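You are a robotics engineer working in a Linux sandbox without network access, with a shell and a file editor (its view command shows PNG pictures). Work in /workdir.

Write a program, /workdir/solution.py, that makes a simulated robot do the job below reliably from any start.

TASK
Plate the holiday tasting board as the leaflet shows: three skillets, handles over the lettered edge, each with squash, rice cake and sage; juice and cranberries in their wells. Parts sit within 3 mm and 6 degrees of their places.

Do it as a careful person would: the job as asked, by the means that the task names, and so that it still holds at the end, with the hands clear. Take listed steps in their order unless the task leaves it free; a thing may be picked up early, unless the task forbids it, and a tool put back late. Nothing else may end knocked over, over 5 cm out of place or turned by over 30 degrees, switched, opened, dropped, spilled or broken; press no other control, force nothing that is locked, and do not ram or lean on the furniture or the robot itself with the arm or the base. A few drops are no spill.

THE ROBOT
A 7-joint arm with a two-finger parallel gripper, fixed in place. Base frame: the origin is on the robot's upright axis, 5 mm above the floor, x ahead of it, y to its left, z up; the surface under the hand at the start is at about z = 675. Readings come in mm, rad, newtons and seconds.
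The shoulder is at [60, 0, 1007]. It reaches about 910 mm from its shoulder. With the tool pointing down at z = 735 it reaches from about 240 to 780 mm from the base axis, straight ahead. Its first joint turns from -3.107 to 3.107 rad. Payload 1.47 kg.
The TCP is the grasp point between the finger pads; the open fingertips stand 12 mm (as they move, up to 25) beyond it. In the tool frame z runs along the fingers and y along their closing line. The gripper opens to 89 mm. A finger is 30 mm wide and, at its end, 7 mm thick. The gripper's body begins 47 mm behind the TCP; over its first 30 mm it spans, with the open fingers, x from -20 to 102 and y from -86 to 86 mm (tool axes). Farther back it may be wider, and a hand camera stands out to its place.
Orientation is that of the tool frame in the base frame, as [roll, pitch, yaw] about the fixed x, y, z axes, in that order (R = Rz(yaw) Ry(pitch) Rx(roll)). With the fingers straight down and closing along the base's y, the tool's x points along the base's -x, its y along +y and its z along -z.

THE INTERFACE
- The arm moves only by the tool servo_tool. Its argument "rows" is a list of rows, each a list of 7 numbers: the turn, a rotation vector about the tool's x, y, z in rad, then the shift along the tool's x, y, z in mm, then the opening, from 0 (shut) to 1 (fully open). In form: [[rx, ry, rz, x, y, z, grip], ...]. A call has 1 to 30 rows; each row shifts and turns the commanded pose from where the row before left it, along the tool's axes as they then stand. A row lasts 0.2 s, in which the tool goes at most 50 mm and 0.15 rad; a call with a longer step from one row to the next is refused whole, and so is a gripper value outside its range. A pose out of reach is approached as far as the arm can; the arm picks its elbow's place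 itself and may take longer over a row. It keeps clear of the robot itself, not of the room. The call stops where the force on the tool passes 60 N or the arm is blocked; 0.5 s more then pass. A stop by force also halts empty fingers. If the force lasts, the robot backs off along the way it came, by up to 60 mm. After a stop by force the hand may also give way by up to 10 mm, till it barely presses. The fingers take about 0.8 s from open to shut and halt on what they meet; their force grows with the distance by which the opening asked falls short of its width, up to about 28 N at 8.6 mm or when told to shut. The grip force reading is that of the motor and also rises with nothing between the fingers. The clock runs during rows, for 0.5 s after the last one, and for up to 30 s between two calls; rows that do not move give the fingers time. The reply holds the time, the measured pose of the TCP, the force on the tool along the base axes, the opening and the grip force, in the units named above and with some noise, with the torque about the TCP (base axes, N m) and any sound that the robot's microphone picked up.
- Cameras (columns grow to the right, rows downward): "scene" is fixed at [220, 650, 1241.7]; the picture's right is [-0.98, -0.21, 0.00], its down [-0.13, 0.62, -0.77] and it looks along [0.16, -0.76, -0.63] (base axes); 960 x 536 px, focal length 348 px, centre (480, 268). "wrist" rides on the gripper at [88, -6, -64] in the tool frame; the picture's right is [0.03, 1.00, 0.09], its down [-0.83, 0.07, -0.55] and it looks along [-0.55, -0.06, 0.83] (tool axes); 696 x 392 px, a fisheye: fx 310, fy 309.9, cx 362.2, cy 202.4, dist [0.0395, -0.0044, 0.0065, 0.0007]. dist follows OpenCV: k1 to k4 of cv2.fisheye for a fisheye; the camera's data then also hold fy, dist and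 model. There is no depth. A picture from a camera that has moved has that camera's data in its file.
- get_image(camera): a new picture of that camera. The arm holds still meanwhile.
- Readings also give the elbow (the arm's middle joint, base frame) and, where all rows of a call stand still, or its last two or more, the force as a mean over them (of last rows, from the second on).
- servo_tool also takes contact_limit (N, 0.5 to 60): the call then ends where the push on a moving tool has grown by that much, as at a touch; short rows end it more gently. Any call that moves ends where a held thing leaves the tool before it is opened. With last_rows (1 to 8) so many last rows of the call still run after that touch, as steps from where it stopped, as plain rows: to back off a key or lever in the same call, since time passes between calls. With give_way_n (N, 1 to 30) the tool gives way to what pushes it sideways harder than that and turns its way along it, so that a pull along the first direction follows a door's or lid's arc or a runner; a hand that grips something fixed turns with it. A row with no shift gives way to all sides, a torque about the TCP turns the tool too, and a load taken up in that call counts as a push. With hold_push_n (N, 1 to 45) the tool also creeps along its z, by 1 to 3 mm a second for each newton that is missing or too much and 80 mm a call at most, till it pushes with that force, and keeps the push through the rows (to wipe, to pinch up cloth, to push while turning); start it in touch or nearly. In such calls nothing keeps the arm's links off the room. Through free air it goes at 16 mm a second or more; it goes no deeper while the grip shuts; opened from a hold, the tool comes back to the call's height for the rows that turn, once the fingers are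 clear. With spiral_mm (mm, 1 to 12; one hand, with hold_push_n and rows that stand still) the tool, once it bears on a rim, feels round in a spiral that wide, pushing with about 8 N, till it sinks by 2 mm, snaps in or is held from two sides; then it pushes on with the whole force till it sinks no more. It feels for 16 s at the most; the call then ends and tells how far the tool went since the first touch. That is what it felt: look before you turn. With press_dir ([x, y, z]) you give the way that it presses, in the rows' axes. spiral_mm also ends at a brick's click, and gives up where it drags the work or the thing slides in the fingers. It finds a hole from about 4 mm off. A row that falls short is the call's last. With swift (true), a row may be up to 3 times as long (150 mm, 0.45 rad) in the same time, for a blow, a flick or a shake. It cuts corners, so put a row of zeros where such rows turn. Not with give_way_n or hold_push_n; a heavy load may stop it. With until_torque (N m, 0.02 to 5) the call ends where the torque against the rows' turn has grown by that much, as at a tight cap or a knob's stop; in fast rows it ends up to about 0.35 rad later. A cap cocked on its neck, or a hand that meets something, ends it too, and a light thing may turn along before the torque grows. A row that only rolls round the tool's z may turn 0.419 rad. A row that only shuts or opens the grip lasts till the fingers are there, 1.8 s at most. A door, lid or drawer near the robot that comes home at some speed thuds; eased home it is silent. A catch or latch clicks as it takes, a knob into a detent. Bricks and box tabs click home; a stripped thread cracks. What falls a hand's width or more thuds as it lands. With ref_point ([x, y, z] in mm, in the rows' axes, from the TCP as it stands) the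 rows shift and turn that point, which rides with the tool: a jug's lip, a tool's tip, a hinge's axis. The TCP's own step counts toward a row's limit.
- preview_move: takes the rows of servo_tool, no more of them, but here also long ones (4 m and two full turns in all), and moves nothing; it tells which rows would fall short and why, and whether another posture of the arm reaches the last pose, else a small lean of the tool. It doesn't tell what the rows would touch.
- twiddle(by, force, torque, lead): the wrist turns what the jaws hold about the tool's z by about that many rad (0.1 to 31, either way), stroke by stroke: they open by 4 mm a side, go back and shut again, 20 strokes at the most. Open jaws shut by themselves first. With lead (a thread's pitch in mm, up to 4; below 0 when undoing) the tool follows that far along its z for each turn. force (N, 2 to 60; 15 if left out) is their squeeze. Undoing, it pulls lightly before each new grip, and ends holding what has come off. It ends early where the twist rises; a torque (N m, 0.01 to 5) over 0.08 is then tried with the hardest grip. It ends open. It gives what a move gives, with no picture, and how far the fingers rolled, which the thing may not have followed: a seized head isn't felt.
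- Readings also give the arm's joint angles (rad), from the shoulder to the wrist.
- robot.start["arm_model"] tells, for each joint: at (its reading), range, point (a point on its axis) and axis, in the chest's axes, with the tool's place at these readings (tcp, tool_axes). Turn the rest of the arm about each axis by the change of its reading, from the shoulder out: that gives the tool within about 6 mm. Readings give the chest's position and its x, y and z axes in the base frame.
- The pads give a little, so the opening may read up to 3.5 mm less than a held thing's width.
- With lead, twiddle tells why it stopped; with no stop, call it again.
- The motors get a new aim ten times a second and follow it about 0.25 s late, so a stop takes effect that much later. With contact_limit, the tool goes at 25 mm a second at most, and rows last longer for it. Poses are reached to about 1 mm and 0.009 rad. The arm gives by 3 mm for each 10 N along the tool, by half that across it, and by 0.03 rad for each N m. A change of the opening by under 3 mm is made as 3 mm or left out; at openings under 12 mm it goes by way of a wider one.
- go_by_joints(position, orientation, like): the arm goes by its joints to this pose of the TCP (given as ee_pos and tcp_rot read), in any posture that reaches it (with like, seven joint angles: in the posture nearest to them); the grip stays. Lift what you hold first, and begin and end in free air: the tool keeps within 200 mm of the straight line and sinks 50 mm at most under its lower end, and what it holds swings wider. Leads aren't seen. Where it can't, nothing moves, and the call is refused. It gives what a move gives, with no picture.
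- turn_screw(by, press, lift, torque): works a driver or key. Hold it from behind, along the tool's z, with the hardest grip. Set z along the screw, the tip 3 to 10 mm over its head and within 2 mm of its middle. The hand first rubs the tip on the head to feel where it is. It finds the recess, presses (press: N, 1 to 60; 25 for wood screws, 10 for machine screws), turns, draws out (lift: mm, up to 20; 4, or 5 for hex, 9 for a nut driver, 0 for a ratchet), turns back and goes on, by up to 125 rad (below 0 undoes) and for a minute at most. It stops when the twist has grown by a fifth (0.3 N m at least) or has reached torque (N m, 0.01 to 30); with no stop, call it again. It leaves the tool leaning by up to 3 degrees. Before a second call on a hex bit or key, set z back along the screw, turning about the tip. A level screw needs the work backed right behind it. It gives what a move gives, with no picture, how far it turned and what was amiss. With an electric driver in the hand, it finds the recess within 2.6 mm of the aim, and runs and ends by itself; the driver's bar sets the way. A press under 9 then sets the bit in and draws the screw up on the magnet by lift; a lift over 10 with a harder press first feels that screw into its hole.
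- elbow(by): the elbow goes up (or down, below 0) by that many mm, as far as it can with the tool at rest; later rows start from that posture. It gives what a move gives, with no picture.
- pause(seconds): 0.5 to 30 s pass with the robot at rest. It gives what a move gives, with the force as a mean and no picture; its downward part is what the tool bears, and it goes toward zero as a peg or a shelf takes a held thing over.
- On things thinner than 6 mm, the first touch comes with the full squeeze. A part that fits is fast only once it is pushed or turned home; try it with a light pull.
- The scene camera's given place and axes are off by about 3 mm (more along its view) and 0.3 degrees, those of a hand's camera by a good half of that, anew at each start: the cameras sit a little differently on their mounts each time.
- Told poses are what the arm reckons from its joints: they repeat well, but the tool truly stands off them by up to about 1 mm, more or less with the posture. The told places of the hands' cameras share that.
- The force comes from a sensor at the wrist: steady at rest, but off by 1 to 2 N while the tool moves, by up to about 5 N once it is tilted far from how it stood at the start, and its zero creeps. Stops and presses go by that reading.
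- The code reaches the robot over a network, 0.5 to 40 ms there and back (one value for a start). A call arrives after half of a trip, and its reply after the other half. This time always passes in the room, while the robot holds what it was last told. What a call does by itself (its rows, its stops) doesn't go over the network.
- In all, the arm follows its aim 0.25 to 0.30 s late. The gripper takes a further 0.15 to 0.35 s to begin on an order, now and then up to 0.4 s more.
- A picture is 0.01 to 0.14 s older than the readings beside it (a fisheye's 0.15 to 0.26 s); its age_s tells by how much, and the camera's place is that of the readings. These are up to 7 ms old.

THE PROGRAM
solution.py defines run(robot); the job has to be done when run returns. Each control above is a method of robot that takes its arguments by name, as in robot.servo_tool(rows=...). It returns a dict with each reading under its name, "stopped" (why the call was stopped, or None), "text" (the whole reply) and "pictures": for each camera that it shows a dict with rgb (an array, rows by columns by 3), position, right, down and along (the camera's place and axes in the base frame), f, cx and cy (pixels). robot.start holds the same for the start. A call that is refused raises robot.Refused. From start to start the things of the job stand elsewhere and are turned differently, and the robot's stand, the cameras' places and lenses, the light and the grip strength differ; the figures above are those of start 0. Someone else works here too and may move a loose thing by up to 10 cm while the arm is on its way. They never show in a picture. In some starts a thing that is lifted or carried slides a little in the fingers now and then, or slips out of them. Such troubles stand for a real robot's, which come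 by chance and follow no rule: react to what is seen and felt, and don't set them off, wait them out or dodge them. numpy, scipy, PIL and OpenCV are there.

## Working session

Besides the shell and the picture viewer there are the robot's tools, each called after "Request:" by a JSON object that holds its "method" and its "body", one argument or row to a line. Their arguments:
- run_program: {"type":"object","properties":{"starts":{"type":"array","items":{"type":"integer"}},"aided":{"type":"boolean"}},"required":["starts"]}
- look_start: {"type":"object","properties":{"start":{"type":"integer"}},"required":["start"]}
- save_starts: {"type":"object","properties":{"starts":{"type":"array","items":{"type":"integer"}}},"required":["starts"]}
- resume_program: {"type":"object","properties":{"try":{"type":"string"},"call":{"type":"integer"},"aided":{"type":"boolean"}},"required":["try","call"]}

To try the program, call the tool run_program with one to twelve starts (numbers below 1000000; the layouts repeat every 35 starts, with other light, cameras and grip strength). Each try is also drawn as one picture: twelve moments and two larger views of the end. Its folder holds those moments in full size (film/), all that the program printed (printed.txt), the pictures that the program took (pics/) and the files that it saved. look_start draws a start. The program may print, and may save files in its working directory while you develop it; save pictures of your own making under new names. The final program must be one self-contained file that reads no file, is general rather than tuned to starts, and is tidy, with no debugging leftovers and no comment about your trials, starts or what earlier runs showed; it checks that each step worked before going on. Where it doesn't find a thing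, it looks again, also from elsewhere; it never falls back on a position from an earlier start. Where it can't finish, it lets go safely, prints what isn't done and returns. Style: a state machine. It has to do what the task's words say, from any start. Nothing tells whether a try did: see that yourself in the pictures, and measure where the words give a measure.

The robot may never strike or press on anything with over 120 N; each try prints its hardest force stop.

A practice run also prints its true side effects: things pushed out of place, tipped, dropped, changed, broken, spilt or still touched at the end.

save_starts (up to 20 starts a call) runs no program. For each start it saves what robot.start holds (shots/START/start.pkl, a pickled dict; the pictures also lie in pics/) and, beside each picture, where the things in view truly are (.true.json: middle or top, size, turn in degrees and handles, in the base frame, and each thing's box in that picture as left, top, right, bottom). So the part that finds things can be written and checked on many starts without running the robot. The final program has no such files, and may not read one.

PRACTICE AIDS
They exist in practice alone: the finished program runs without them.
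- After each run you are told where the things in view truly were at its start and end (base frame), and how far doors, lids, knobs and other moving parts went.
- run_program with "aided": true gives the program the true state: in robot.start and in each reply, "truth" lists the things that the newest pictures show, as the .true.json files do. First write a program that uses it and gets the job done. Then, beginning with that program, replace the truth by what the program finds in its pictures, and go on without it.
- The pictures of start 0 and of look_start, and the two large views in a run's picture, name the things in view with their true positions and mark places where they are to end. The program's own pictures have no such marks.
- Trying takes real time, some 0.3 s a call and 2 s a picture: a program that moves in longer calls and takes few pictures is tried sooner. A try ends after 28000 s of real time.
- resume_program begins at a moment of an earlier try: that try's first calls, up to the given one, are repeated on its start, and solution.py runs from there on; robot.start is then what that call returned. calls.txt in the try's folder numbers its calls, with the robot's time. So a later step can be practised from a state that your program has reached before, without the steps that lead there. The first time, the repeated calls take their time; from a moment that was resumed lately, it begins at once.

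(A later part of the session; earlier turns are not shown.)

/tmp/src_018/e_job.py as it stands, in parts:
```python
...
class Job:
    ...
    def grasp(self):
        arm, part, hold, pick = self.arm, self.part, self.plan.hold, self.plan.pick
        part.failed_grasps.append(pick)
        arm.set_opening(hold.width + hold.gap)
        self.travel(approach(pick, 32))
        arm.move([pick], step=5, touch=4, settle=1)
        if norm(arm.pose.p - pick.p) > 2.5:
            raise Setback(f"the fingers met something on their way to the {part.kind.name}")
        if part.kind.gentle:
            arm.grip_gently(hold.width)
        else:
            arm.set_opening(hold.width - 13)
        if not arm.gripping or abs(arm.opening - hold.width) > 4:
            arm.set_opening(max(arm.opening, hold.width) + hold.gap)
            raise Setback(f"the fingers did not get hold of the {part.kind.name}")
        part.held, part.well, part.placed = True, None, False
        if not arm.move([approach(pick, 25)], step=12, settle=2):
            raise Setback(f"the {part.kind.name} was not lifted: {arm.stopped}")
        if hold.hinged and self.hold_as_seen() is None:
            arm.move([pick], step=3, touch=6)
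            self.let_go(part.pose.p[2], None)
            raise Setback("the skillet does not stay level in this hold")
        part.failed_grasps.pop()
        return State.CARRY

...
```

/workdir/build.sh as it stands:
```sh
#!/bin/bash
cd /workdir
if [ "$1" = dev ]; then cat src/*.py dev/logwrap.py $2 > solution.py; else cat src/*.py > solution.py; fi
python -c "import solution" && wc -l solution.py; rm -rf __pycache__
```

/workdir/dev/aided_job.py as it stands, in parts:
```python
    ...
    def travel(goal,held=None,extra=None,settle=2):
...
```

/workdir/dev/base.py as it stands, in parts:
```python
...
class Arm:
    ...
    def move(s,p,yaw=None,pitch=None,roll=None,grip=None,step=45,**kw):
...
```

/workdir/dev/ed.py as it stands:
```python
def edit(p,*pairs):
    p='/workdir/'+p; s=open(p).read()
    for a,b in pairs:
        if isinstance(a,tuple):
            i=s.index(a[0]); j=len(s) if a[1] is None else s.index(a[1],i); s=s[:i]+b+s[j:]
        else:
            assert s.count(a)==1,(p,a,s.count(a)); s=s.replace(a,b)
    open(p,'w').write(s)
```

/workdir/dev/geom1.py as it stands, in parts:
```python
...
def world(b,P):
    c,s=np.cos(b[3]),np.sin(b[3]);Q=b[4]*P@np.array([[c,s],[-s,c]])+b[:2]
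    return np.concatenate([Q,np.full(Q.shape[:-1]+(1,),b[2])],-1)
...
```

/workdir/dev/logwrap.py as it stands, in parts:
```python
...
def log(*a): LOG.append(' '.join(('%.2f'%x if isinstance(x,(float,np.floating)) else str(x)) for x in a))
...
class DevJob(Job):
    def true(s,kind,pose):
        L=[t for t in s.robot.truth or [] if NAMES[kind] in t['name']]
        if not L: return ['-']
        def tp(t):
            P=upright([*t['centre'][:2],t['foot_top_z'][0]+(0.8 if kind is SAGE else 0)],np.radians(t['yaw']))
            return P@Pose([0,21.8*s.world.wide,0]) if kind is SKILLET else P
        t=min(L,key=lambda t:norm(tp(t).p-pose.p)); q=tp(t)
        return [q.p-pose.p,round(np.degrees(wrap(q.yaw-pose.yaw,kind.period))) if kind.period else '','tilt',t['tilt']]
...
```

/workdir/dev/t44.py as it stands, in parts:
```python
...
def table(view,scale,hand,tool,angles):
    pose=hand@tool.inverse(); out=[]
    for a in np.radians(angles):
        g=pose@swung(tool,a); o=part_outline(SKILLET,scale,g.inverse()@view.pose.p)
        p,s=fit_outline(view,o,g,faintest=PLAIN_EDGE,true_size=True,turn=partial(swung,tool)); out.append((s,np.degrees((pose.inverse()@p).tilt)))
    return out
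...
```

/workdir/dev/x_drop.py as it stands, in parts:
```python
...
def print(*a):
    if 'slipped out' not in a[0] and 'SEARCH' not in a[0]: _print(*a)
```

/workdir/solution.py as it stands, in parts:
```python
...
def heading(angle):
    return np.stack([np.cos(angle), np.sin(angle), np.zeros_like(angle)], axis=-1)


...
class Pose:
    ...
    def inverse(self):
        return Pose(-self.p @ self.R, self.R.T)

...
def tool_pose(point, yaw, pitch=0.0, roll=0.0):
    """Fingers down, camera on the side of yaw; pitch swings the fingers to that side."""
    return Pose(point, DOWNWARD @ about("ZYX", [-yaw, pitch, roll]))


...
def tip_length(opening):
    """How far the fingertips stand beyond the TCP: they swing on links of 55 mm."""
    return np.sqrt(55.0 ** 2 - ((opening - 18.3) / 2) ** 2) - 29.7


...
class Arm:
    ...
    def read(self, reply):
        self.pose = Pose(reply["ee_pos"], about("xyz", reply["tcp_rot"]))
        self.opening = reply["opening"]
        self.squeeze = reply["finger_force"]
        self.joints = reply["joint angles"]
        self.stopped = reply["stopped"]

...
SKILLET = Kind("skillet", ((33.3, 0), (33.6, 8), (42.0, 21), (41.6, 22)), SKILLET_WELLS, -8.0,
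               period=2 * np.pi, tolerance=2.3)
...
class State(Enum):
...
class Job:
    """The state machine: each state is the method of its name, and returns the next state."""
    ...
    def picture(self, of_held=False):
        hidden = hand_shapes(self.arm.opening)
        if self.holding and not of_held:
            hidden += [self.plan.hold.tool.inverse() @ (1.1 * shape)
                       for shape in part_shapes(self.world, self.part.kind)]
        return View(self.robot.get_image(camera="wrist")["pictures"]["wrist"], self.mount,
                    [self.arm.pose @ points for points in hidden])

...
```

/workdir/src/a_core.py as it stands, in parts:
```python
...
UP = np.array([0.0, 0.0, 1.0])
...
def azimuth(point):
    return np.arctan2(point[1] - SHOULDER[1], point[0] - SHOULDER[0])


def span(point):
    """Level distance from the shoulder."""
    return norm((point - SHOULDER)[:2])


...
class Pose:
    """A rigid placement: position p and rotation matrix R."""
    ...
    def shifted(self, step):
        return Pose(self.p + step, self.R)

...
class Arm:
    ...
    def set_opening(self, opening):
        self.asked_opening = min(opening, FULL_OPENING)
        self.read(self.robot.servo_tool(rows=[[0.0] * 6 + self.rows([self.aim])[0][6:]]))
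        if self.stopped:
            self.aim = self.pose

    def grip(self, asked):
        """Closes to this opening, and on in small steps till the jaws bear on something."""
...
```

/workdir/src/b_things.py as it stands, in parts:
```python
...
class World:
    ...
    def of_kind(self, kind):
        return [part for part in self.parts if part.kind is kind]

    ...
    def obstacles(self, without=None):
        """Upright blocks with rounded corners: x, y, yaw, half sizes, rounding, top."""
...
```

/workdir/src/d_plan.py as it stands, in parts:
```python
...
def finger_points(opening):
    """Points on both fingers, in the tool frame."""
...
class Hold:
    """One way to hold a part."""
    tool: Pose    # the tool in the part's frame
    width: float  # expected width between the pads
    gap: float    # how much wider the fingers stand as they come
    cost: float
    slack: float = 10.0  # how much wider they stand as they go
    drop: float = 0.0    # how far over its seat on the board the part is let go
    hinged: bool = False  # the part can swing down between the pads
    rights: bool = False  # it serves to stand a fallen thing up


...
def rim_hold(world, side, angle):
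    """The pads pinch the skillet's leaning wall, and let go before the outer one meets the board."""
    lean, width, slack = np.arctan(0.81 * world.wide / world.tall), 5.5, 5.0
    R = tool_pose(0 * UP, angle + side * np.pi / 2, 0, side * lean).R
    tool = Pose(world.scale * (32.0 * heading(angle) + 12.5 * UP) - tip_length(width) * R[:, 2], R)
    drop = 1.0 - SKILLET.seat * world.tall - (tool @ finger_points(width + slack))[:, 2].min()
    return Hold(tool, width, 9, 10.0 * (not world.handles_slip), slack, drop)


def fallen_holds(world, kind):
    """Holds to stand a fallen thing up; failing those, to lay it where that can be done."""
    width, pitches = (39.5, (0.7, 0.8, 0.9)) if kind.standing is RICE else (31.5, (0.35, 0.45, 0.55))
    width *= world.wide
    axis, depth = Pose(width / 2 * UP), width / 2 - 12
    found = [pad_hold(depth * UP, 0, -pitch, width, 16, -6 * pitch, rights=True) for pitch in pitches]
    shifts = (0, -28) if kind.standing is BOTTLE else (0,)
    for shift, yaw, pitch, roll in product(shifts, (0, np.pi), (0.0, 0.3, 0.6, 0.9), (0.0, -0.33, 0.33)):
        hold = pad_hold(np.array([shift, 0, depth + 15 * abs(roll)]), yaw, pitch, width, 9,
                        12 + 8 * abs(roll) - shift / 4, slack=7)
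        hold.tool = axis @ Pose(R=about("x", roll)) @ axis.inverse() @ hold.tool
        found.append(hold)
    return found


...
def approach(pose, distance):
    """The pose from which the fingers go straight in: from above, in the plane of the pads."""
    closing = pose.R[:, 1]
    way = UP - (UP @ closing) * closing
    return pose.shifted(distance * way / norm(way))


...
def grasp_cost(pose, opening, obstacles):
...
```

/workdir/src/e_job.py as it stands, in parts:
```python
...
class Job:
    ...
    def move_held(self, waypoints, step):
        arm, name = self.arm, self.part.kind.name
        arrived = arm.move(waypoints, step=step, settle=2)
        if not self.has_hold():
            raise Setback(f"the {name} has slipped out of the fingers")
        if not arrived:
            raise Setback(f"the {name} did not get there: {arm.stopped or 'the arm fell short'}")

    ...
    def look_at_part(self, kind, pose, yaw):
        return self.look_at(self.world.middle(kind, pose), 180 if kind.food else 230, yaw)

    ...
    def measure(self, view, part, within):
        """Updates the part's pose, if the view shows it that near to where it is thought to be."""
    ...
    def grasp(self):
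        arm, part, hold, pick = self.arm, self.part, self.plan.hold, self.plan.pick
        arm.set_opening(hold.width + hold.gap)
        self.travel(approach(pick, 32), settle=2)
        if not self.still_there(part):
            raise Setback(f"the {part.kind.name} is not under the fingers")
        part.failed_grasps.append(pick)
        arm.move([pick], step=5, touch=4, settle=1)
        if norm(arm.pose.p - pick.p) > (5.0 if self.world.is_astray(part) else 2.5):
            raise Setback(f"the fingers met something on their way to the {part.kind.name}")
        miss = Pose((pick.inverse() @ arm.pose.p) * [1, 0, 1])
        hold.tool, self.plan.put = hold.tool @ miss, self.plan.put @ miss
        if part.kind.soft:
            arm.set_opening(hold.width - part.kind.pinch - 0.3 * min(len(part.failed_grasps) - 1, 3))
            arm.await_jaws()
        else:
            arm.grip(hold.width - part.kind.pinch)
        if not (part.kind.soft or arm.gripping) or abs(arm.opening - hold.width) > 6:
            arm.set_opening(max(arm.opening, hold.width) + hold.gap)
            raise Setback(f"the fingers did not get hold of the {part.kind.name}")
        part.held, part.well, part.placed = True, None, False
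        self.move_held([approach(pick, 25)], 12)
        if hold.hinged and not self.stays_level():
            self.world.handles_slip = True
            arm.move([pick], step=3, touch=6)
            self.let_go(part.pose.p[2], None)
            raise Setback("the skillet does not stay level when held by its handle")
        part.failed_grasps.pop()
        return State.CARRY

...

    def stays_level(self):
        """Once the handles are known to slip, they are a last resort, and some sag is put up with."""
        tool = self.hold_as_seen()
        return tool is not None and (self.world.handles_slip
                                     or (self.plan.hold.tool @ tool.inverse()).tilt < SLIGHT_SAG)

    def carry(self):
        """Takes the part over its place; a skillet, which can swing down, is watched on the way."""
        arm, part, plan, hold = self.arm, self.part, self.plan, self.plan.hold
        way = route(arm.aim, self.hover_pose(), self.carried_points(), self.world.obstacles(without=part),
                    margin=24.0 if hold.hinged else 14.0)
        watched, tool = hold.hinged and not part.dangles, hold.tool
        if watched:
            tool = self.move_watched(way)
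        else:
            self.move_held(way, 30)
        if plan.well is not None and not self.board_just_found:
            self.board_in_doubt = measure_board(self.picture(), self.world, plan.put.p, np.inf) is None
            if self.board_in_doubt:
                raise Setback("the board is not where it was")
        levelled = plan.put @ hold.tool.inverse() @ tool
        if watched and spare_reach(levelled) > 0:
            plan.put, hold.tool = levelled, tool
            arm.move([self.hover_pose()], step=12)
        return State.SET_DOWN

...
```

```bash
cd /workdir && sed -n '78,125p;140,155p' runs/058_start302/calls.txt | awk '{printf "%s:%s:%s ",$1,$2,substr($4,1,4)}'
```

```text
78:114.0:serv 79:115.5:serv 80:115.5:get_ 81:117.8:serv 82:117.8:prev 83:120.5:serv 84:120.6:get_ 85:122.7:serv 86:124.1:serv 87:125.1:paus 88:126.6:serv 89:130.0:serv 90:130.0:get_ 91:131.6:serv 92:133.7:serv 93:134.9:serv 94:136.0:serv 95:137.2:serv 96:137.2:prev 97:142.1:serv 98:147.0:serv 99:148.0:serv 100:149.8:serv 101:150.9:serv 102:151.0:prev 103:152.9:serv 104:154.6:serv 105:154.7:get_ 106:154.8:prev 107:158.6:serv 108:158.6:get_ 109:160.8:serv 110:160.8:prev 111:166.4:serv 112:166.4:get_ 113:168.6:serv 114:169.9:serv 115:170.9:paus 116:173.5:serv 117:174.8:serv 118:176.8:serv 119:178.1:serv 120:178.2:prev 121:183.5:serv 122:185.3:serv 123:185.3:get_ 124:185.3:prev 125:187.3:serv 140:200.6:serv 141:200.7:get_ 142:202.7:serv 143:202.7:prev 144:207.7:serv 145:207.7:get_ 146:209.9:serv 147:211.0:serv 148:212.0:paus 149:213.6:serv 150:215.3:serv 151:216.5:serv 152:217.6:serv 153:217.7:prev 154:223.8:serv 155:225.8:serv 
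```

```bash
cd /workdir && cat > dev/x_rim.py <<'E'

# experiment: skillets only, and watch the rim hold
_tasks=Job.tasks
Job.tasks=lambda self,kind,well:_tasks(self,kind,well) if kind is SKILLET else []
DevJob.inspect=lambda s:State.DONE
_grasp=DevJob.grasp
def _g(s):
    h=s.plan.hold; t=h.tool@[0,0,tip_length(5.5)]
    log('    HOLD hinged',h.hinged,'angle',round(np.degrees(np.arctan2(t[1],t[0]))),'tilt of part',round(np.degrees(s.part.pose.tilt)))
    r=_grasp(s)
    if not h.hinged:
        for i in range(3):
            s.picture(of_held=True); log('    WATCH',s.robot.last['time'],*s.true(SKILLET,s.arm.pose@h.tool.inverse()),s.arm.opening,s.arm.squeeze)
            s.arm.read(s.robot.pause(seconds=1.0))
    return r
DevJob.grasp=_g
MOST_TRIES=4
E
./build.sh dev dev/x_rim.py
```

```text
2154 solution.py
```

Request:
{"method": "run_program", "body": {
  "starts": [302],
  "aided": true
}}

```text
start 302: the program ran to its end; ended at 127 s after 89 calls; force stops 0; side effects: tb skillet1 is still touched; picture: runs/059_start302/film.png
truly, at the start (base frame, mm): tasting board middle [444.0, -49.0, 760.0], turned 68.0 degrees; mini skillet middle [343.0, -292.0, 760.0], turned 88.0 degrees; small juice bottle middle [392.0, -464.0, 788.0], turned 108.0 degrees; squash slice middle [457.0, 235.0, 761.0], turned 92.0 degrees; rice cake middle [478.0, 303.0, 763.0], turned 91.0 degrees; sage tip middle [475.0, 378.0, 763.0], turned -63.0 degrees; mini skillet middle [505.0, -352.0, 760.0], turned 45.0 degrees; small juice bottle middle [306.0, -414.0, 788.0], turned -168.0 degrees; squash slice middle [523.0, 233.0, 761.0], turned -7.0 degrees; rice cake middle [551.0, 298.0, 763.0], turned -115.0 degrees; sage tip middle [557.0, 359.0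, 763.0], turned -55.0 degrees; mini skillet middle [713.0, -348.0, 760.0], turned 72.0 degrees; small juice bottle middle [513.0, -443.0, 788.0], turned -26.0 degrees; squash slice middle [590.0, 185.0, 761.0], turned -53.0 degrees; rice cake middle [634.0, 255.0, 763.0], turned 5.0 degrees; sage tip middle [640.0, 340.0, 763.0], turned -47.0 degrees
truly, at the end (base frame, mm): tasting board middle [444.0, -49.0, 760.0], turned 68.0 degrees; mini skillet middle [344.0, -292.0, 760.0], turned 88.0 degrees; small juice bottle middle [392.0, -464.0, 788.0], turned 108.0 degrees; squash slice middle [457.0, 235.0, 761.0], turned 92.0 degrees; rice cake middle [478.0, 303.0, 763.0], turned 91.0 degrees; sage tip middle [475.0, 378.0, 763.0], turned -63.0 degrees; mini skillet middle [512.0, -336.0, 773.0], turned 44.0 degrees; small juice bottle middle [306.0, -414.0, 788.0], turned -168.0 degrees; squash slice middle [523.0, 233.0, 761.0], turned -7.0 degrees; rice cake middle [551.0, 298.0, 763.0], turned -115.0 degrees; sage tip middle [557.0, 359.0, 763.0], turned -55.0 degrees; mini skillet middle [713.0, -348.0, 760.0], turned 72.0 degrees; small juice bottle middle [513.0, -443.0, 788.0], turned -26.0 degrees; squash slice middle [590.0, 185.0, 761.0], turned -53.0 degrees; rice cake middle [634.0, 255.0, 763.0], turned 5.0 degrees; sage tip middle [640.0, 340.0, 763.0], turned -47.0 degrees
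GRASP: the skillet does not stay level when held by its handle
Traceback (most recent call last):
  File "solution.py", line 2134, in run
    try: job.run()
         ~~~~~~~^^
  File "solution.py", line 1429, in run
    state = getattr(self, state.name.lower())()
  File "solution.py", line 2150, in _g
    s.picture(of_held=True); log('    WATCH',s.robot.last['time'],*s.true(SKILLET,s.arm.pose@h.tool.inverse()),s.arm.opening,s.arm.squeeze)
                                             ~~~~~~~~~~~~^^^^^^^^
KeyError: 'time'
```

```bash
cd /workdir && R=runs/$(ls runs | tail -1); echo $R; grep -E "HOLD|WATCH|grip|stop .*left|inhand|RESULT|measure_tall|calibrate|seen|TAKE_STOCK|^LOOK" $R/log.txt | cut -c1-170 | head -90
```

```text
runs/059_start302
    calibrate 7 [443.4 -48.7 770.2] 67.65 335.62 [ 2.4 -0.6 -1.9] [-1.7  2.9 -0.3] 0.35
    calibrate 7 [443.4 -48.7 769.7] 67.65 335.69 [ 2.5 -0.7 -1.5] [-1.8  2.8 -0.3] 0.35
TAKE_STOCK call 58 shot 16 
    measure_tall 76.11
LOOK call 59 shot 16 skillet
    seen [ 320.6 -291.2  750.2] true [-0.5 -0.  -0.2] 0 tilt 0 r 438 cost 6.25 [-2.4  0.1  0. ] [-3.1  0.1  0. ] 0
    HOLD hinged True angle -90 tilt of part 0
    grip 5.15 18.50 22.20
LOOK call 76 shot 19 skillet
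    seen [ 488.4 -335.   750.2] true [ 0.4 -0.9 -0.2] 0 tilt 0 r 539 cost 2.58 [ 0.  -0.  -0.8] [ 0.2  0.  -0.8] 0
    HOLD hinged False angle 15 tilt of part 0
    grip -7.50 5.20 21.30
```

```bash
cd /workdir && sed -i "s/s.robot.last\['time'\]/i/" dev/x_rim.py && ./build.sh dev dev/x_rim.py
```

```text
2154 solution.py
```

Request:
{"method": "run_program", "body": {
  "starts": [302],
  "aided": true
}}

```text
start 302: the program ran to its end; ended at 395 s after 296 calls; force stops 0; side effects: none; picture: runs/060_start302/film.png
truly, at the start (base frame, mm): tasting board middle [444.0, -49.0, 760.0], turned 68.0 degrees; mini skillet middle [343.0, -292.0, 760.0], turned 88.0 degrees; small juice bottle middle [392.0, -464.0, 788.0], turned 108.0 degrees; squash slice middle [457.0, 235.0, 761.0], turned 92.0 degrees; rice cake middle [478.0, 303.0, 763.0], turned 91.0 degrees; sage tip middle [475.0, 378.0, 763.0], turned -63.0 degrees; mini skillet middle [505.0, -352.0, 760.0], turned 45.0 degrees; small juice bottle middle [306.0, -414.0, 788.0], turned -168.0 degrees; squash slice middle [523.0, 233.0, 761.0], turned -7.0 degrees; rice cake middle [551.0, 298.0, 763.0], turned -115.0 degrees; sage tip middle [557.0, 359.0, 763.0], turned -55.0 degrees; mini skillet middle [713.0, -348.0, 760.0], turned 72.0 degrees; small juice bottle middle [513.0, -443.0, 788.0], turned -26.0 degrees; squash slice middle [590.0, 185.0, 761.0], turned -53.0 degrees; rice cake middle [634.0, 255.0, 763.0], turned 5.0 degrees; sage tip middle [640.0, 340.0, 763.0], turned -47.0 degrees
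truly, at the end (base frame, mm): tasting board middle [444.0, -49.0, 760.0], turned 68.0 degrees; mini skillet middle [533.0, 29.0, 772.0], turned 67.0 degrees; small juice bottle middle [392.0, -464.0, 788.0], turned 108.0 degrees; squash slice middle [457.0, 235.0, 761.0], turned 92.0 degrees; rice cake middle [478.0, 303.0, 763.0], turned 91.0 degrees; sage tip middle [475.0, 378.0, 763.0], turned -63.0 degrees; mini skillet middle [450.0, -169.0, 772.0], turned 68.0 degrees; small juice bottle middle [306.0, -414.0, 788.0], turned -168.0 degrees; squash slice middle [523.0, 233.0, 761.0], turned -7.0 degrees; rice cake middle [551.0, 298.0, 763.0], turned -115.0 degrees; sage tip middle [557.0, 359.0, 763.0], turned -55.0 degrees; mini skillet middle [499.0, -68.0, 780.0], turned 74.0 degrees; small juice bottle middle [513.0, -443.0, 788.0], turned -26.0 degrees; squash slice middle [590.0, 185.0, 761.0], turned -53.0 degrees; rice cake middle [634.0, 255.0, 763.0], turned 5.0 degrees; sage tip middle [640.0, 340.0, 763.0], turned -47.0 degrees
GRASP: the skillet does not stay level when held by its handle
CARRY: the skillet has slipped out of the fingers
SEARCH: looking for the skillet
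CARRY: the skillet has slipped out of the fingers
SEARCH: looking for the skillet
CARRY: the skillet has slipped out of the fingers
SEARCH: looking for the skillet
CARRY: the skillet has swung down in the fingers
Not done: skillet 2, squash 1, squash 2, squash 3, rice cake 1, rice cake 2, rice cake 3, sage 1, sage 2, sage 3, cranberry pot 1, juice bottle 1, juice bottle 2, juice bottle 3
```

```bash
cd /workdir && R=runs/$(ls runs | tail -1); echo $R; grep -E "HOLD|WATCH|grip|stop .*left|inhand|RESULT|seen|!!" $R/log.txt | cut -c1-170 | head -90
```

```text
runs/060_start302
    seen [ 320.7 -291.   750.3] true [-0.6 -0.2 -0.3] 0 tilt 0 r 438 cost 6.25 [-2.4  0.1  0. ] [-3.1  0.1  0. ] 0
    HOLD hinged True angle -90 tilt of part 0
    grip 5.14 18.50 21.80
  !! Setback('the skillet does not stay level when held by its handle')
    seen [ 488.4 -335.1  750.3] true [ 0.4 -0.8 -0.3] 0 tilt 0 r 539 cost 2.68 [ 0.   0.  -0.8] [ 0.2  0.  -0.8] 0
    HOLD hinged False angle 15 tilt of part 0
    grip -7.50 5.20 21.30
    WATCH 0 [ 0.  -0.  -8.1] -1 tilt 4 5.50 21.90
    WATCH 1 [ 0.1  0.2 -9.1] -1 tilt 4 5.50 21.20
    WATCH 2 [ 0.1  0.2 -9.1] -1 tilt 5 5.50 21.50
    inhand [-0.2 -0.  -9.4] -1 tilt 5 5.50 21.60
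    grip 10.50 11.10 0.60
    RESULT skillet True 1.50 0.96 [-1.3 -0.7  0. ] true [-1.3 -1.1  0.4] 1 tilt 0
    seen [ 691.1 -340.7  750.3] true [ 0.1 -0.3 -0.3] 1 tilt 0 r 670 cost 4.44 [-1.9  0.   0.8] [-2.4  0.   0.8] 1
    HOLD hinged False angle 60 tilt of part 0
    grip -7.50 5.20 21.40
    WATCH 0 [ -0.5  -1.4 -14.8] -1 tilt 6 5.90 21.40
    WATCH 1 [ -0.6  -1.4 -15. ] -1 tilt 6 5.90 21.70
    WATCH 2 [ -0.6  -1.4 -14.9] -1 tilt 6 5.90 21.60
    stop 133 stopped in row 5: the held thing left the tool; the commanded pose is  [ 642.7 -280.9  920.8] [ 0.4 -0.4  0. ]
  !! Setback('the skillet has slipped out of the fingers')
    seen [ 661.5 -301.9  750.3] true [-0.1 -0.3 -0.3] 0 tilt 0 r 635 cost 4.93 [-0.8  0.   0.8] [-1.   0.   0.8] 1
    HOLD hinged False angle 135 tilt of part 0
    grip -7.50 5.20 21.00
    WATCH 0 [ -1.4   0.8 -33.7] 2 tilt 15 6.70 22.00
    WATCH 1 [ -1.5   0.7 -33.7] 2 tilt 15 6.70 21.90
    WATCH 2 [ -1.5   0.7 -33.7] 2 tilt 15 6.70 22.30
    stop 172 stopped in row 4: the held thing left the tool; the commanded pose is  [ 590.4 -308.   867.2] [-0.2  0.3 -0.5]
  !! Setback('the skillet has slipped out of the fingers')
    seen [ 631.5 -306.   750.3] true [-0.  -0.5 -0.3] 0 tilt 0 r 619 cost 3.42 [-2.6  0.   0.8] [-2.7  0.   0.8] 1
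    HOLD hinged False angle 45 tilt of part 0
    grip -7.50 5.20 20.60
    WATCH 0 [-0.2 -1.  -9. ] 0 tilt 4 5.50 21.00
    WATCH 1 [-0.4 -1.  -9.1] 0 tilt 4 5.50 21.20
    WATCH 2 [-0.4 -1.  -9.1] 0 tilt 4 5.50 20.70
    stop 211 stopped in row 21: the held thing left the tool; the commanded pose is [451.1 -13.8 825.1] [ 0.8 -0.5  0.1]
  !! Setback('the skillet has slipped out of the fingers')
    seen [472.4 -60.1 762.6] true [ 0.8 -0.2  0.4] 0 tilt 0 r 481 cost 31.27 [3.  0.1 0. ] [2.9 0.1 0. ] 1
    HOLD hinged True angle -90 tilt of part 0
    grip 5.14 18.50 22.20
  !! Setback('the skillet has swung down in the fingers')
    inhand [  51.1  -16.5 -108.9] 0 tilt 88 18.50 21.90
    seen [ 321.3 -291.   750.3] true [-0.1 -0.2 -0.3] 0 tilt 0 r 369 cost 5.43 [-0.4  0.   0.8] [-1.8  0.   0.8] 2
    HOLD hinged False angle 105 tilt of part 0
    grip -7.50 5.20 21.80
    WATCH 0 [ 0.7 -0.6 -8.2] -1 tilt 4 5.50 21.50
    WATCH 1 [ 0.6 -0.6 -8. ] -1 tilt 4 5.50 21.40
    WATCH 2 [ 0.6 -0.6 -8. ] -1 tilt 4 5.50 21.60
    inhand [ 1.3 -0.9 -7.4] -1 tilt 4 5.50 21.10
    RESULT skillet True 0.44 0.90 [-0.2 -0.4  0. ] true [ 0.5 -0.9  0.4] -1 tilt 0
```

```bash
cd /workdir && grep -A4 "HOLD hinged False" runs/060_start302/log.txt | cut -c1-190 | grep -v WATCH; cat > dev/x_rig.py <<'E'

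# experiment: rim pinches of several depths
def _rig(s):
    w,arm=s.world,s.arm
    part=s.part=min(w.of_kind(SKILLET),key=lambda p:abs(span(p.pose.p)-540)); w.handles_slip=True
    for angle,deeper in TRIALS:
        view=s.look_at_part(SKILLET,part.pose,azimuth(part.pose.p))
        if not s.measure(view,part,60): print('lost'); break
        obs=w.obstacles(without=part)
        c,h=min(((grasp_cost(part.pose@h.tool,14.5,obs),h) for h in (rim_hold(w,side,np.radians(angle)) for side in (1,-1))),key=lambda x:x[0])
        if not np.isfinite(c): continue
        pick=part.pose@h.tool
        arm.set_opening(14.5); s.travel(approach(pick,32),settle=2); arm.move([pick],step=5,touch=4,settle=1)
        first=(pick.inverse()@arm.pose.p).round(1)
        if deeper:
            arm.set_opening(0); arm.set_opening(8.5); arm.move([pick@Pose([0,0,deeper])],step=1,touch=3,settle=1)
        arm.grip(-7); o0=arm.opening; base=arm.aim; got=(pick.inverse()@arm.pose.p).round(1); tool=part.pose.inverse()@arm.pose
        arm.move([approach(base,25)],step=12,settle=2); out=[]
        def note():
            s.picture(); out.append('%s/%.1f'%(s.true(SKILLET,arm.pose@tool.inverse())[-1],arm.opening))
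        note(); low=arm.aim
        for step in (15,30,45):
            if not arm.gripping: break
            arm.move([low.shifted(45*UP)],step=step,settle=2); arm.move([low],step=step,settle=2); note()
        print(angle,deeper,first,got,o0,*out)
        if arm.gripping: arm.move([pick],step=3,touch=6)
        arm.set_opening(14.5); arm.move([approach(arm.aim,50)],step=12)
    return State.DONE
DevJob.choose=_rig
TRIALS=[(a,d) for a in (-45,15,60,135,195) for d in (0,2.5,6)]
E
./build.sh dev dev/x_rig.py
```

```text
    HOLD hinged False angle 15 tilt of part 0
GRASP call 80 shot 20 skillet
    there 0.86 [1.9 0.9 0. ]
    grip -7.50 5.20 21.30
    width 5.50 5.50 ask -7.50 N 21.90
--
    HOLD hinged False angle 60 tilt of part 0
GRASP call 118 shot 27 skillet
    there 0.74 [1.9 1.  0. ]
    grip -7.50 5.20 21.40
    width 5.50 5.90 ask -7.50 N 21.40
--
    HOLD hinged False angle 135 tilt of part 0
GRASP call 157 shot 38 skillet
    there 0.65 [1.4 2.6 0. ]
    grip -7.50 5.20 21.00
    width 5.50 6.70 ask -7.50 N 22.00
--
    HOLD hinged False angle 45 tilt of part 0
GRASP call 196 shot 49 skillet
    there 0.61 [1.3 0.  0. ]
    grip -7.50 5.20 20.60
    width 5.50 5.50 ask -7.50 N 21.00
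--
    HOLD hinged False angle 105 tilt of part 0
GRASP call 260 shot 65 skillet
    there 0.56 [1.6 2.5 0. ]
    grip -7.50 5.20 21.80
    width 5.50 5.50 ask -7.50 N 21.50
2167 solution.py
```

Request:
{"method": "run_program", "body": {
  "starts": [302],
  "aided": true
}}

```text
start 302: the program ran to its end; ended at 307 s after 241 calls; force stops 0; side effects: none; picture: runs/061_start302/film.png
truly, at the start (base frame, mm): tasting board middle [444.0, -49.0, 760.0], turned 68.0 degrees; mini skillet middle [343.0, -292.0, 760.0], turned 88.0 degrees; small juice bottle middle [392.0, -464.0, 788.0], turned 108.0 degrees; squash slice middle [457.0, 235.0, 761.0], turned 92.0 degrees; rice cake middle [478.0, 303.0, 763.0], turned 91.0 degrees; sage tip middle [475.0, 378.0, 763.0], turned -63.0 degrees; mini skillet middle [505.0, -352.0, 760.0], turned 45.0 degrees; small juice bottle middle [306.0, -414.0, 788.0], turned -168.0 degrees; squash slice middle [523.0, 233.0, 761.0], turned -7.0 degrees; rice cake middle [551.0, 298.0, 763.0], turned -115.0 degrees; sage tip middle [557.0, 359.0, 763.0], turned -55.0 degrees; mini skillet middle [713.0, -348.0, 760.0], turned 72.0 degrees; small juice bottle middle [513.0, -443.0, 788.0], turned -26.0 degrees; squash slice middle [590.0, 185.0, 761.0], turned -53.0 degrees; rice cake middle [634.0, 255.0, 763.0], turned 5.0 degrees; sage tip middle [640.0, 340.0, 763.0], turned -47.0 degrees
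truly, at the end (base frame, mm): tasting board middle [444.0, -49.0, 760.0], turned 68.0 degrees; mini skillet middle [343.0, -292.0, 760.0], turned 88.0 degrees; small juice bottle middle [392.0, -464.0, 788.0], turned 108.0 degrees; squash slice middle [457.0, 235.0, 761.0], turned 92.0 degrees; rice cake middle [478.0, 303.0, 763.0], turned 91.0 degrees; sage tip middle [475.0, 378.0, 763.0], turned -63.0 degrees; mini skillet middle [510.0, -321.0, 760.0], turned 58.0 degrees; small juice bottle middle [306.0, -414.0, 788.0], turned -168.0 degrees; squash slice middle [523.0, 233.0, 761.0], turned -7.0 degrees; rice cake middle [551.0, 298.0, 763.0], turned -115.0 degrees; sage tip middle [557.0, 359.0, 763.0], turned -55.0 degrees; mini skillet middle [713.0, -348.0, 760.0], turned 72.0 degrees; small juice bottle middle [513.0, -443.0, 788.0], turned -26.0 degrees; squash slice middle [590.0, 185.0, 761.0], turned -53.0 degrees; rice cake middle [634.0, 255.0, 763.0], turned 5.0 degrees; sage tip middle [640.0, 340.0, 763.0], turned -47.0 degrees
15 0 [-0.3 -0.1  0.5] [-0.5 -0.2  0.6] 5.2 13/5.9 0/0.0
15 2.5 [-0.1 -0.7  1. ] [ 0.2 -0.2  3.1] 5.2 4/5.5 4/5.5 4/5.5 4/5.5
15 6 [ 0.  -0.3  0.9] [0.8 0.6 4.1] 5.2 4/5.2 4/5.2 4/5.2 4/5.5
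195 0 [-0.1  0.3  0.4] [-0.3 -0.1  0.5] 5.2 3/5.2 4/5.2 3/5.5 3/5.5
195 2.5 [0.4 0.5 0.3] [-0.2  0.7  2.7] 5.2 3/5.2 3/5.5 3/5.5 3/5.5
195 6 [-0.2  0.6  0.7] [-0.4  1.4  5. ] 5.9 3/5.5 3/5.5 3/5.5 3/5.5
Not done: skillet 1, skillet 2, skillet 3, squash 1, squash 2, squash 3, rice cake 1, rice cake 2, rice cake 3, sage 1, sage 2, sage 3, cranberry pot 1, juice bottle 1, juice bottle 2, juice bottle 3
```

```bash
cd /workdir/dev && python3 - <<'E'
from ed import edit
edit('src/d_plan.py',
('''    hinged: bool = False''','''    advance: float = 0.0  # how much deeper the fingers go once they are nearly shut
    hinged: bool = False'''),
(('''    """The pads pinch the skillet's leaning wall''','''

def fallen_holds'''),'''    """The pads pinch the skillet's leaning wall, and let go before the outer one meets the board.

    Only when it is nearly shut can the outer finger pass deep enough between wall and table.
    """
    lean, width, slack, advance = np.arctan(0.81 * world.wide / world.tall), 5.5, 5.0, 3.0
    R = tool_pose(0 * UP, angle + side * np.pi / 2, 0, side * lean).R
    tool = Pose(world.scale * (32.0 * heading(angle) + 12.5 * UP) - tip_length(width) * R[:, 2], R)
    lowest = (tool @ (finger_points(width + slack) + advance * UP))[:, 2].min()
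    drop = 1.0 - SKILLET.seat * world.tall - lowest
    return Hold(tool, width, 9, 10.0 * (not world.handles_slip), slack, drop, advance)
'''))
edit('src/e_job.py',
('''        miss = Pose((pick.inverse()''','''        if hold.advance:
            arm.set_opening(hold.width + 3)
            arm.move([pick @ Pose(hold.advance * UP)], step=1, touch=3, settle=1)
        miss = Pose((pick.inverse()'''))
s=open('x_rig.py').read()
s=s.replace("    for angle,deeper in TRIALS:\n","""    for angle,deeper in TRIALS:
        c,part=min(((grasp_cost(p.pose@rim_hold(w,side,np.radians(angle)).tool,14.5,w.obstacles(without=p)),p) for side in (1,-1) for p in w.of_kind(SKILLET)),key=lambda x:x[0]); s.part=part
        if not np.isfinite(c): continue
""").replace("arm.set_opening(0); ","").replace("for a in (-45,15,60,135,195) for d in (0,2.5,6)","for d in (3,0) for a in (15,45,60,75,90,105,120,135,150)")
open('x_rig.py','w').write(s)
E
cd ..; ./build.sh dev dev/x_rig.py
```

```text
2177 solution.py
```

Request:
{"method": "run_program", "body": {
  "starts": [302],
  "aided": true
}}

```text
start 302: the program ran to its end; ended at 529 s after 382 calls; force stops 0; side effects: none; picture: runs/062_start302/film.png
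truly, at the start (base frame, mm): tasting board middle [444.0, -49.0, 760.0], turned 68.0 degrees; mini skillet middle [343.0, -292.0, 760.0], turned 88.0 degrees; small juice bottle middle [392.0, -464.0, 788.0], turned 108.0 degrees; squash slice middle [457.0, 235.0, 761.0], turned 92.0 degrees; rice cake middle [478.0, 303.0, 763.0], turned 91.0 degrees; sage tip middle [475.0, 378.0, 763.0], turned -63.0 degrees; mini skillet middle [505.0, -352.0, 760.0], turned 45.0 degrees; small juice bottle middle [306.0, -414.0, 788.0], turned -168.0 degrees; squash slice middle [523.0, 233.0, 761.0], turned -7.0 degrees; rice cake middle [551.0, 298.0, 763.0], turned -115.0 degrees; sage tip middle [557.0, 359.0, 763.0], turned -55.0 degrees; mini skillet middle [713.0, -348.0, 760.0], turned 72.0 degrees; small juice bottle middle [513.0, -443.0, 788.0], turned -26.0 degrees; squash slice middle [590.0, 185.0, 761.0], turned -53.0 degrees; rice cake middle [634.0, 255.0, 763.0], turned 5.0 degrees; sage tip middle [640.0, 340.0, 763.0], turned -47.0 degrees
truly, at the end (base frame, mm): tasting board middle [444.0, -49.0, 760.0], turned 68.0 degrees; mini skillet middle [367.0, -352.0, 760.0], turned 86.0 degrees; small juice bottle middle [392.0, -464.0, 788.0], turned 108.0 degrees; squash slice middle [457.0, 235.0, 761.0], turned 92.0 degrees; rice cake middle [478.0, 303.0, 763.0], turned 91.0 degrees; sage tip middle [475.0, 378.0, 763.0], turned -63.0 degrees; mini skillet middle [508.0, -315.0, 760.0], turned 11.0 degrees; small juice bottle middle [306.0, -414.0, 788.0], turned -168.0 degrees; squash slice middle [523.0, 233.0, 761.0], turned -7.0 degrees; rice cake middle [551.0, 298.0, 763.0], turned -115.0 degrees; sage tip middle [557.0, 359.0, 763.0],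 turned -55.0 degrees; mini skillet middle [661.0, -311.0, 760.0], turned 76.0 degrees; small juice bottle middle [513.0, -443.0, 788.0], turned -26.0 degrees; squash slice middle [590.0, 185.0, 761.0], turned -53.0 degrees; rice cake middle [634.0, 255.0, 763.0], turned 5.0 degrees; sage tip middle [640.0, 340.0, 763.0], turned -47.0 degrees
15 3 [ 0.5 -0.6 -0.2] [ 0.1 -0.5  2.7] 5.2 3/5.5 3/5.5 3/5.5 3/5.5
60 3 [-0.1  0.5  0.8] [ 0.1 -0.2  3.2] 5.2 10/5.2 0/0.0
75 3 [ 0.2 -0.  -0.3] [-0.   0.   2.9] 5.2 3/5.5 4/5.5 4/5.5 4/5.5
90 3 [0.2 0.  0.1] [0.3 0.5 2.6] 5.2 4/5.5 4/5.5 4/5.5 13/6.7
105 3 [-0.3 -0.4 -0.6] [-0.7 -0.5  2.8] 5.2 4/5.5 4/5.5 4/5.5 8/6.3
120 3 [ 0.1 -0.4  0.2] [-0.2 -0.   2.8] 5.2 4/5.5 4/5.5 4/5.5 13/6.7
135 3 [-0.5 -0.1  0.6] [-0.4  0.3  3.4] 5.2 3/5.2 3/5.2 3/5.2 2/5.2
150 3 [0.3 0.4 0.1] [-0.3 -0.1  3.2] 5.2 3/5.5 3/5.5 3/5.5 3/5.5
15 0 [0.8 0.4 0.5] [0.7 0.3 0.4] 5.2 4/5.5 5/5.5 6/5.5 0/0.0
60 0 [ 0.3 -0.2  0. ] [0.5 0.2 0.2] 5.2 14/6.7 0/0.0
75 0 [-0.3  0.1  0.3] [-0.1 -0.3  0.4] 5.2 14/6.7 0/0.0
90 0 [-0.6 -1.4 -2.1] [-0.4 -1.3 -1.9] 5.2 14/6.3 0/0.0
105 0 [0.3 0.2 1.4] [0.3 0.3 1.5] 5.2 3/5.5 3/5.5 3/5.5 3/5.5
120 0 [ 0.4  0.1 -0.4] [ 0.4  0.1 -0.4] 0.0 0/0.0
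lost
Not done: skillet 1, skillet 2, skillet 3, squash 1, squash 2, squash 3, rice cake 1, rice cake 2, rice cake 3, sage 1, sage 2, sage 3, cranberry pot 1, juice bottle 1, juice bottle 2, juice bottle 3
```

```bash
cd /workdir/dev && python3 - <<'E'
from ed import edit
edit('src/d_plan.py',
('''between wall and table.
''','''between wall and table.
    The nearer the pinch is to the handle, the less leverage the skillet's weight has on it.
'''),
("10.0 * (not world.handles_slip), slack","10.0 * (not world.handles_slip) + 2 * np.sin(angle), slack"))
edit('src/e_job.py',
('''        self.move_held([approach(pick, 25)], 12)
        if hold.hinged and not self.stays_level():
            self.world.handles_slip = True
''','''        width = arm.opening
        self.move_held([approach(pick, 25)], 12)
        if part.kind is SKILLET and not self.stays_level(width):
            self.world.handles_slip |= hold.hinged
'''),
('''"the skillet does not stay level when held by its handle"''','''"the skillet does not stay level in this hold"'''),
('''    def stays_level(self):
        """Once the handles are known to slip, they are a last resort, and some sag is put up with."""
''','''    def stays_level(self, width):
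        """A rim that sags prises the jaws open; a handle that sags has to be seen.

        Once the handles are known to slip, they are a last resort, and some sag is put up with.
        """
        if not self.plan.hold.hinged:
            return self.arm.opening < width + 0.9
'''),
('''            self.move_held(way, 30)
''','''            self.move_held(way, 18 if part.kind is SKILLET else 30)
'''))
E
cat > x_rim.py <<'E'

# experiment: skillets only, all by the rim
_tasks=Job.tasks
def _t(s,kind,well):
    s.world.handles_slip=True
    return _tasks(s,kind,well) if kind is SKILLET else []
Job.tasks=_t
DevJob.inspect=lambda s:State.DONE
_grasp=DevJob.grasp
def _g(s):
    h=s.plan.hold; t=h.tool@[0,0,tip_length(5.5)]
    log('    HOLD hinged',h.hinged,'angle',round(np.degrees(np.arctan2(t[1],t[0]))),'drop',h.drop,s.plan.well)
    return _grasp(s)
DevJob.grasp=_g
_print=print
def print(*a): _print(a[0].split('squash 1')[0])
E
cd ..; ./build.sh dev dev/x_rim.py
```

```text
2168 solution.py
```

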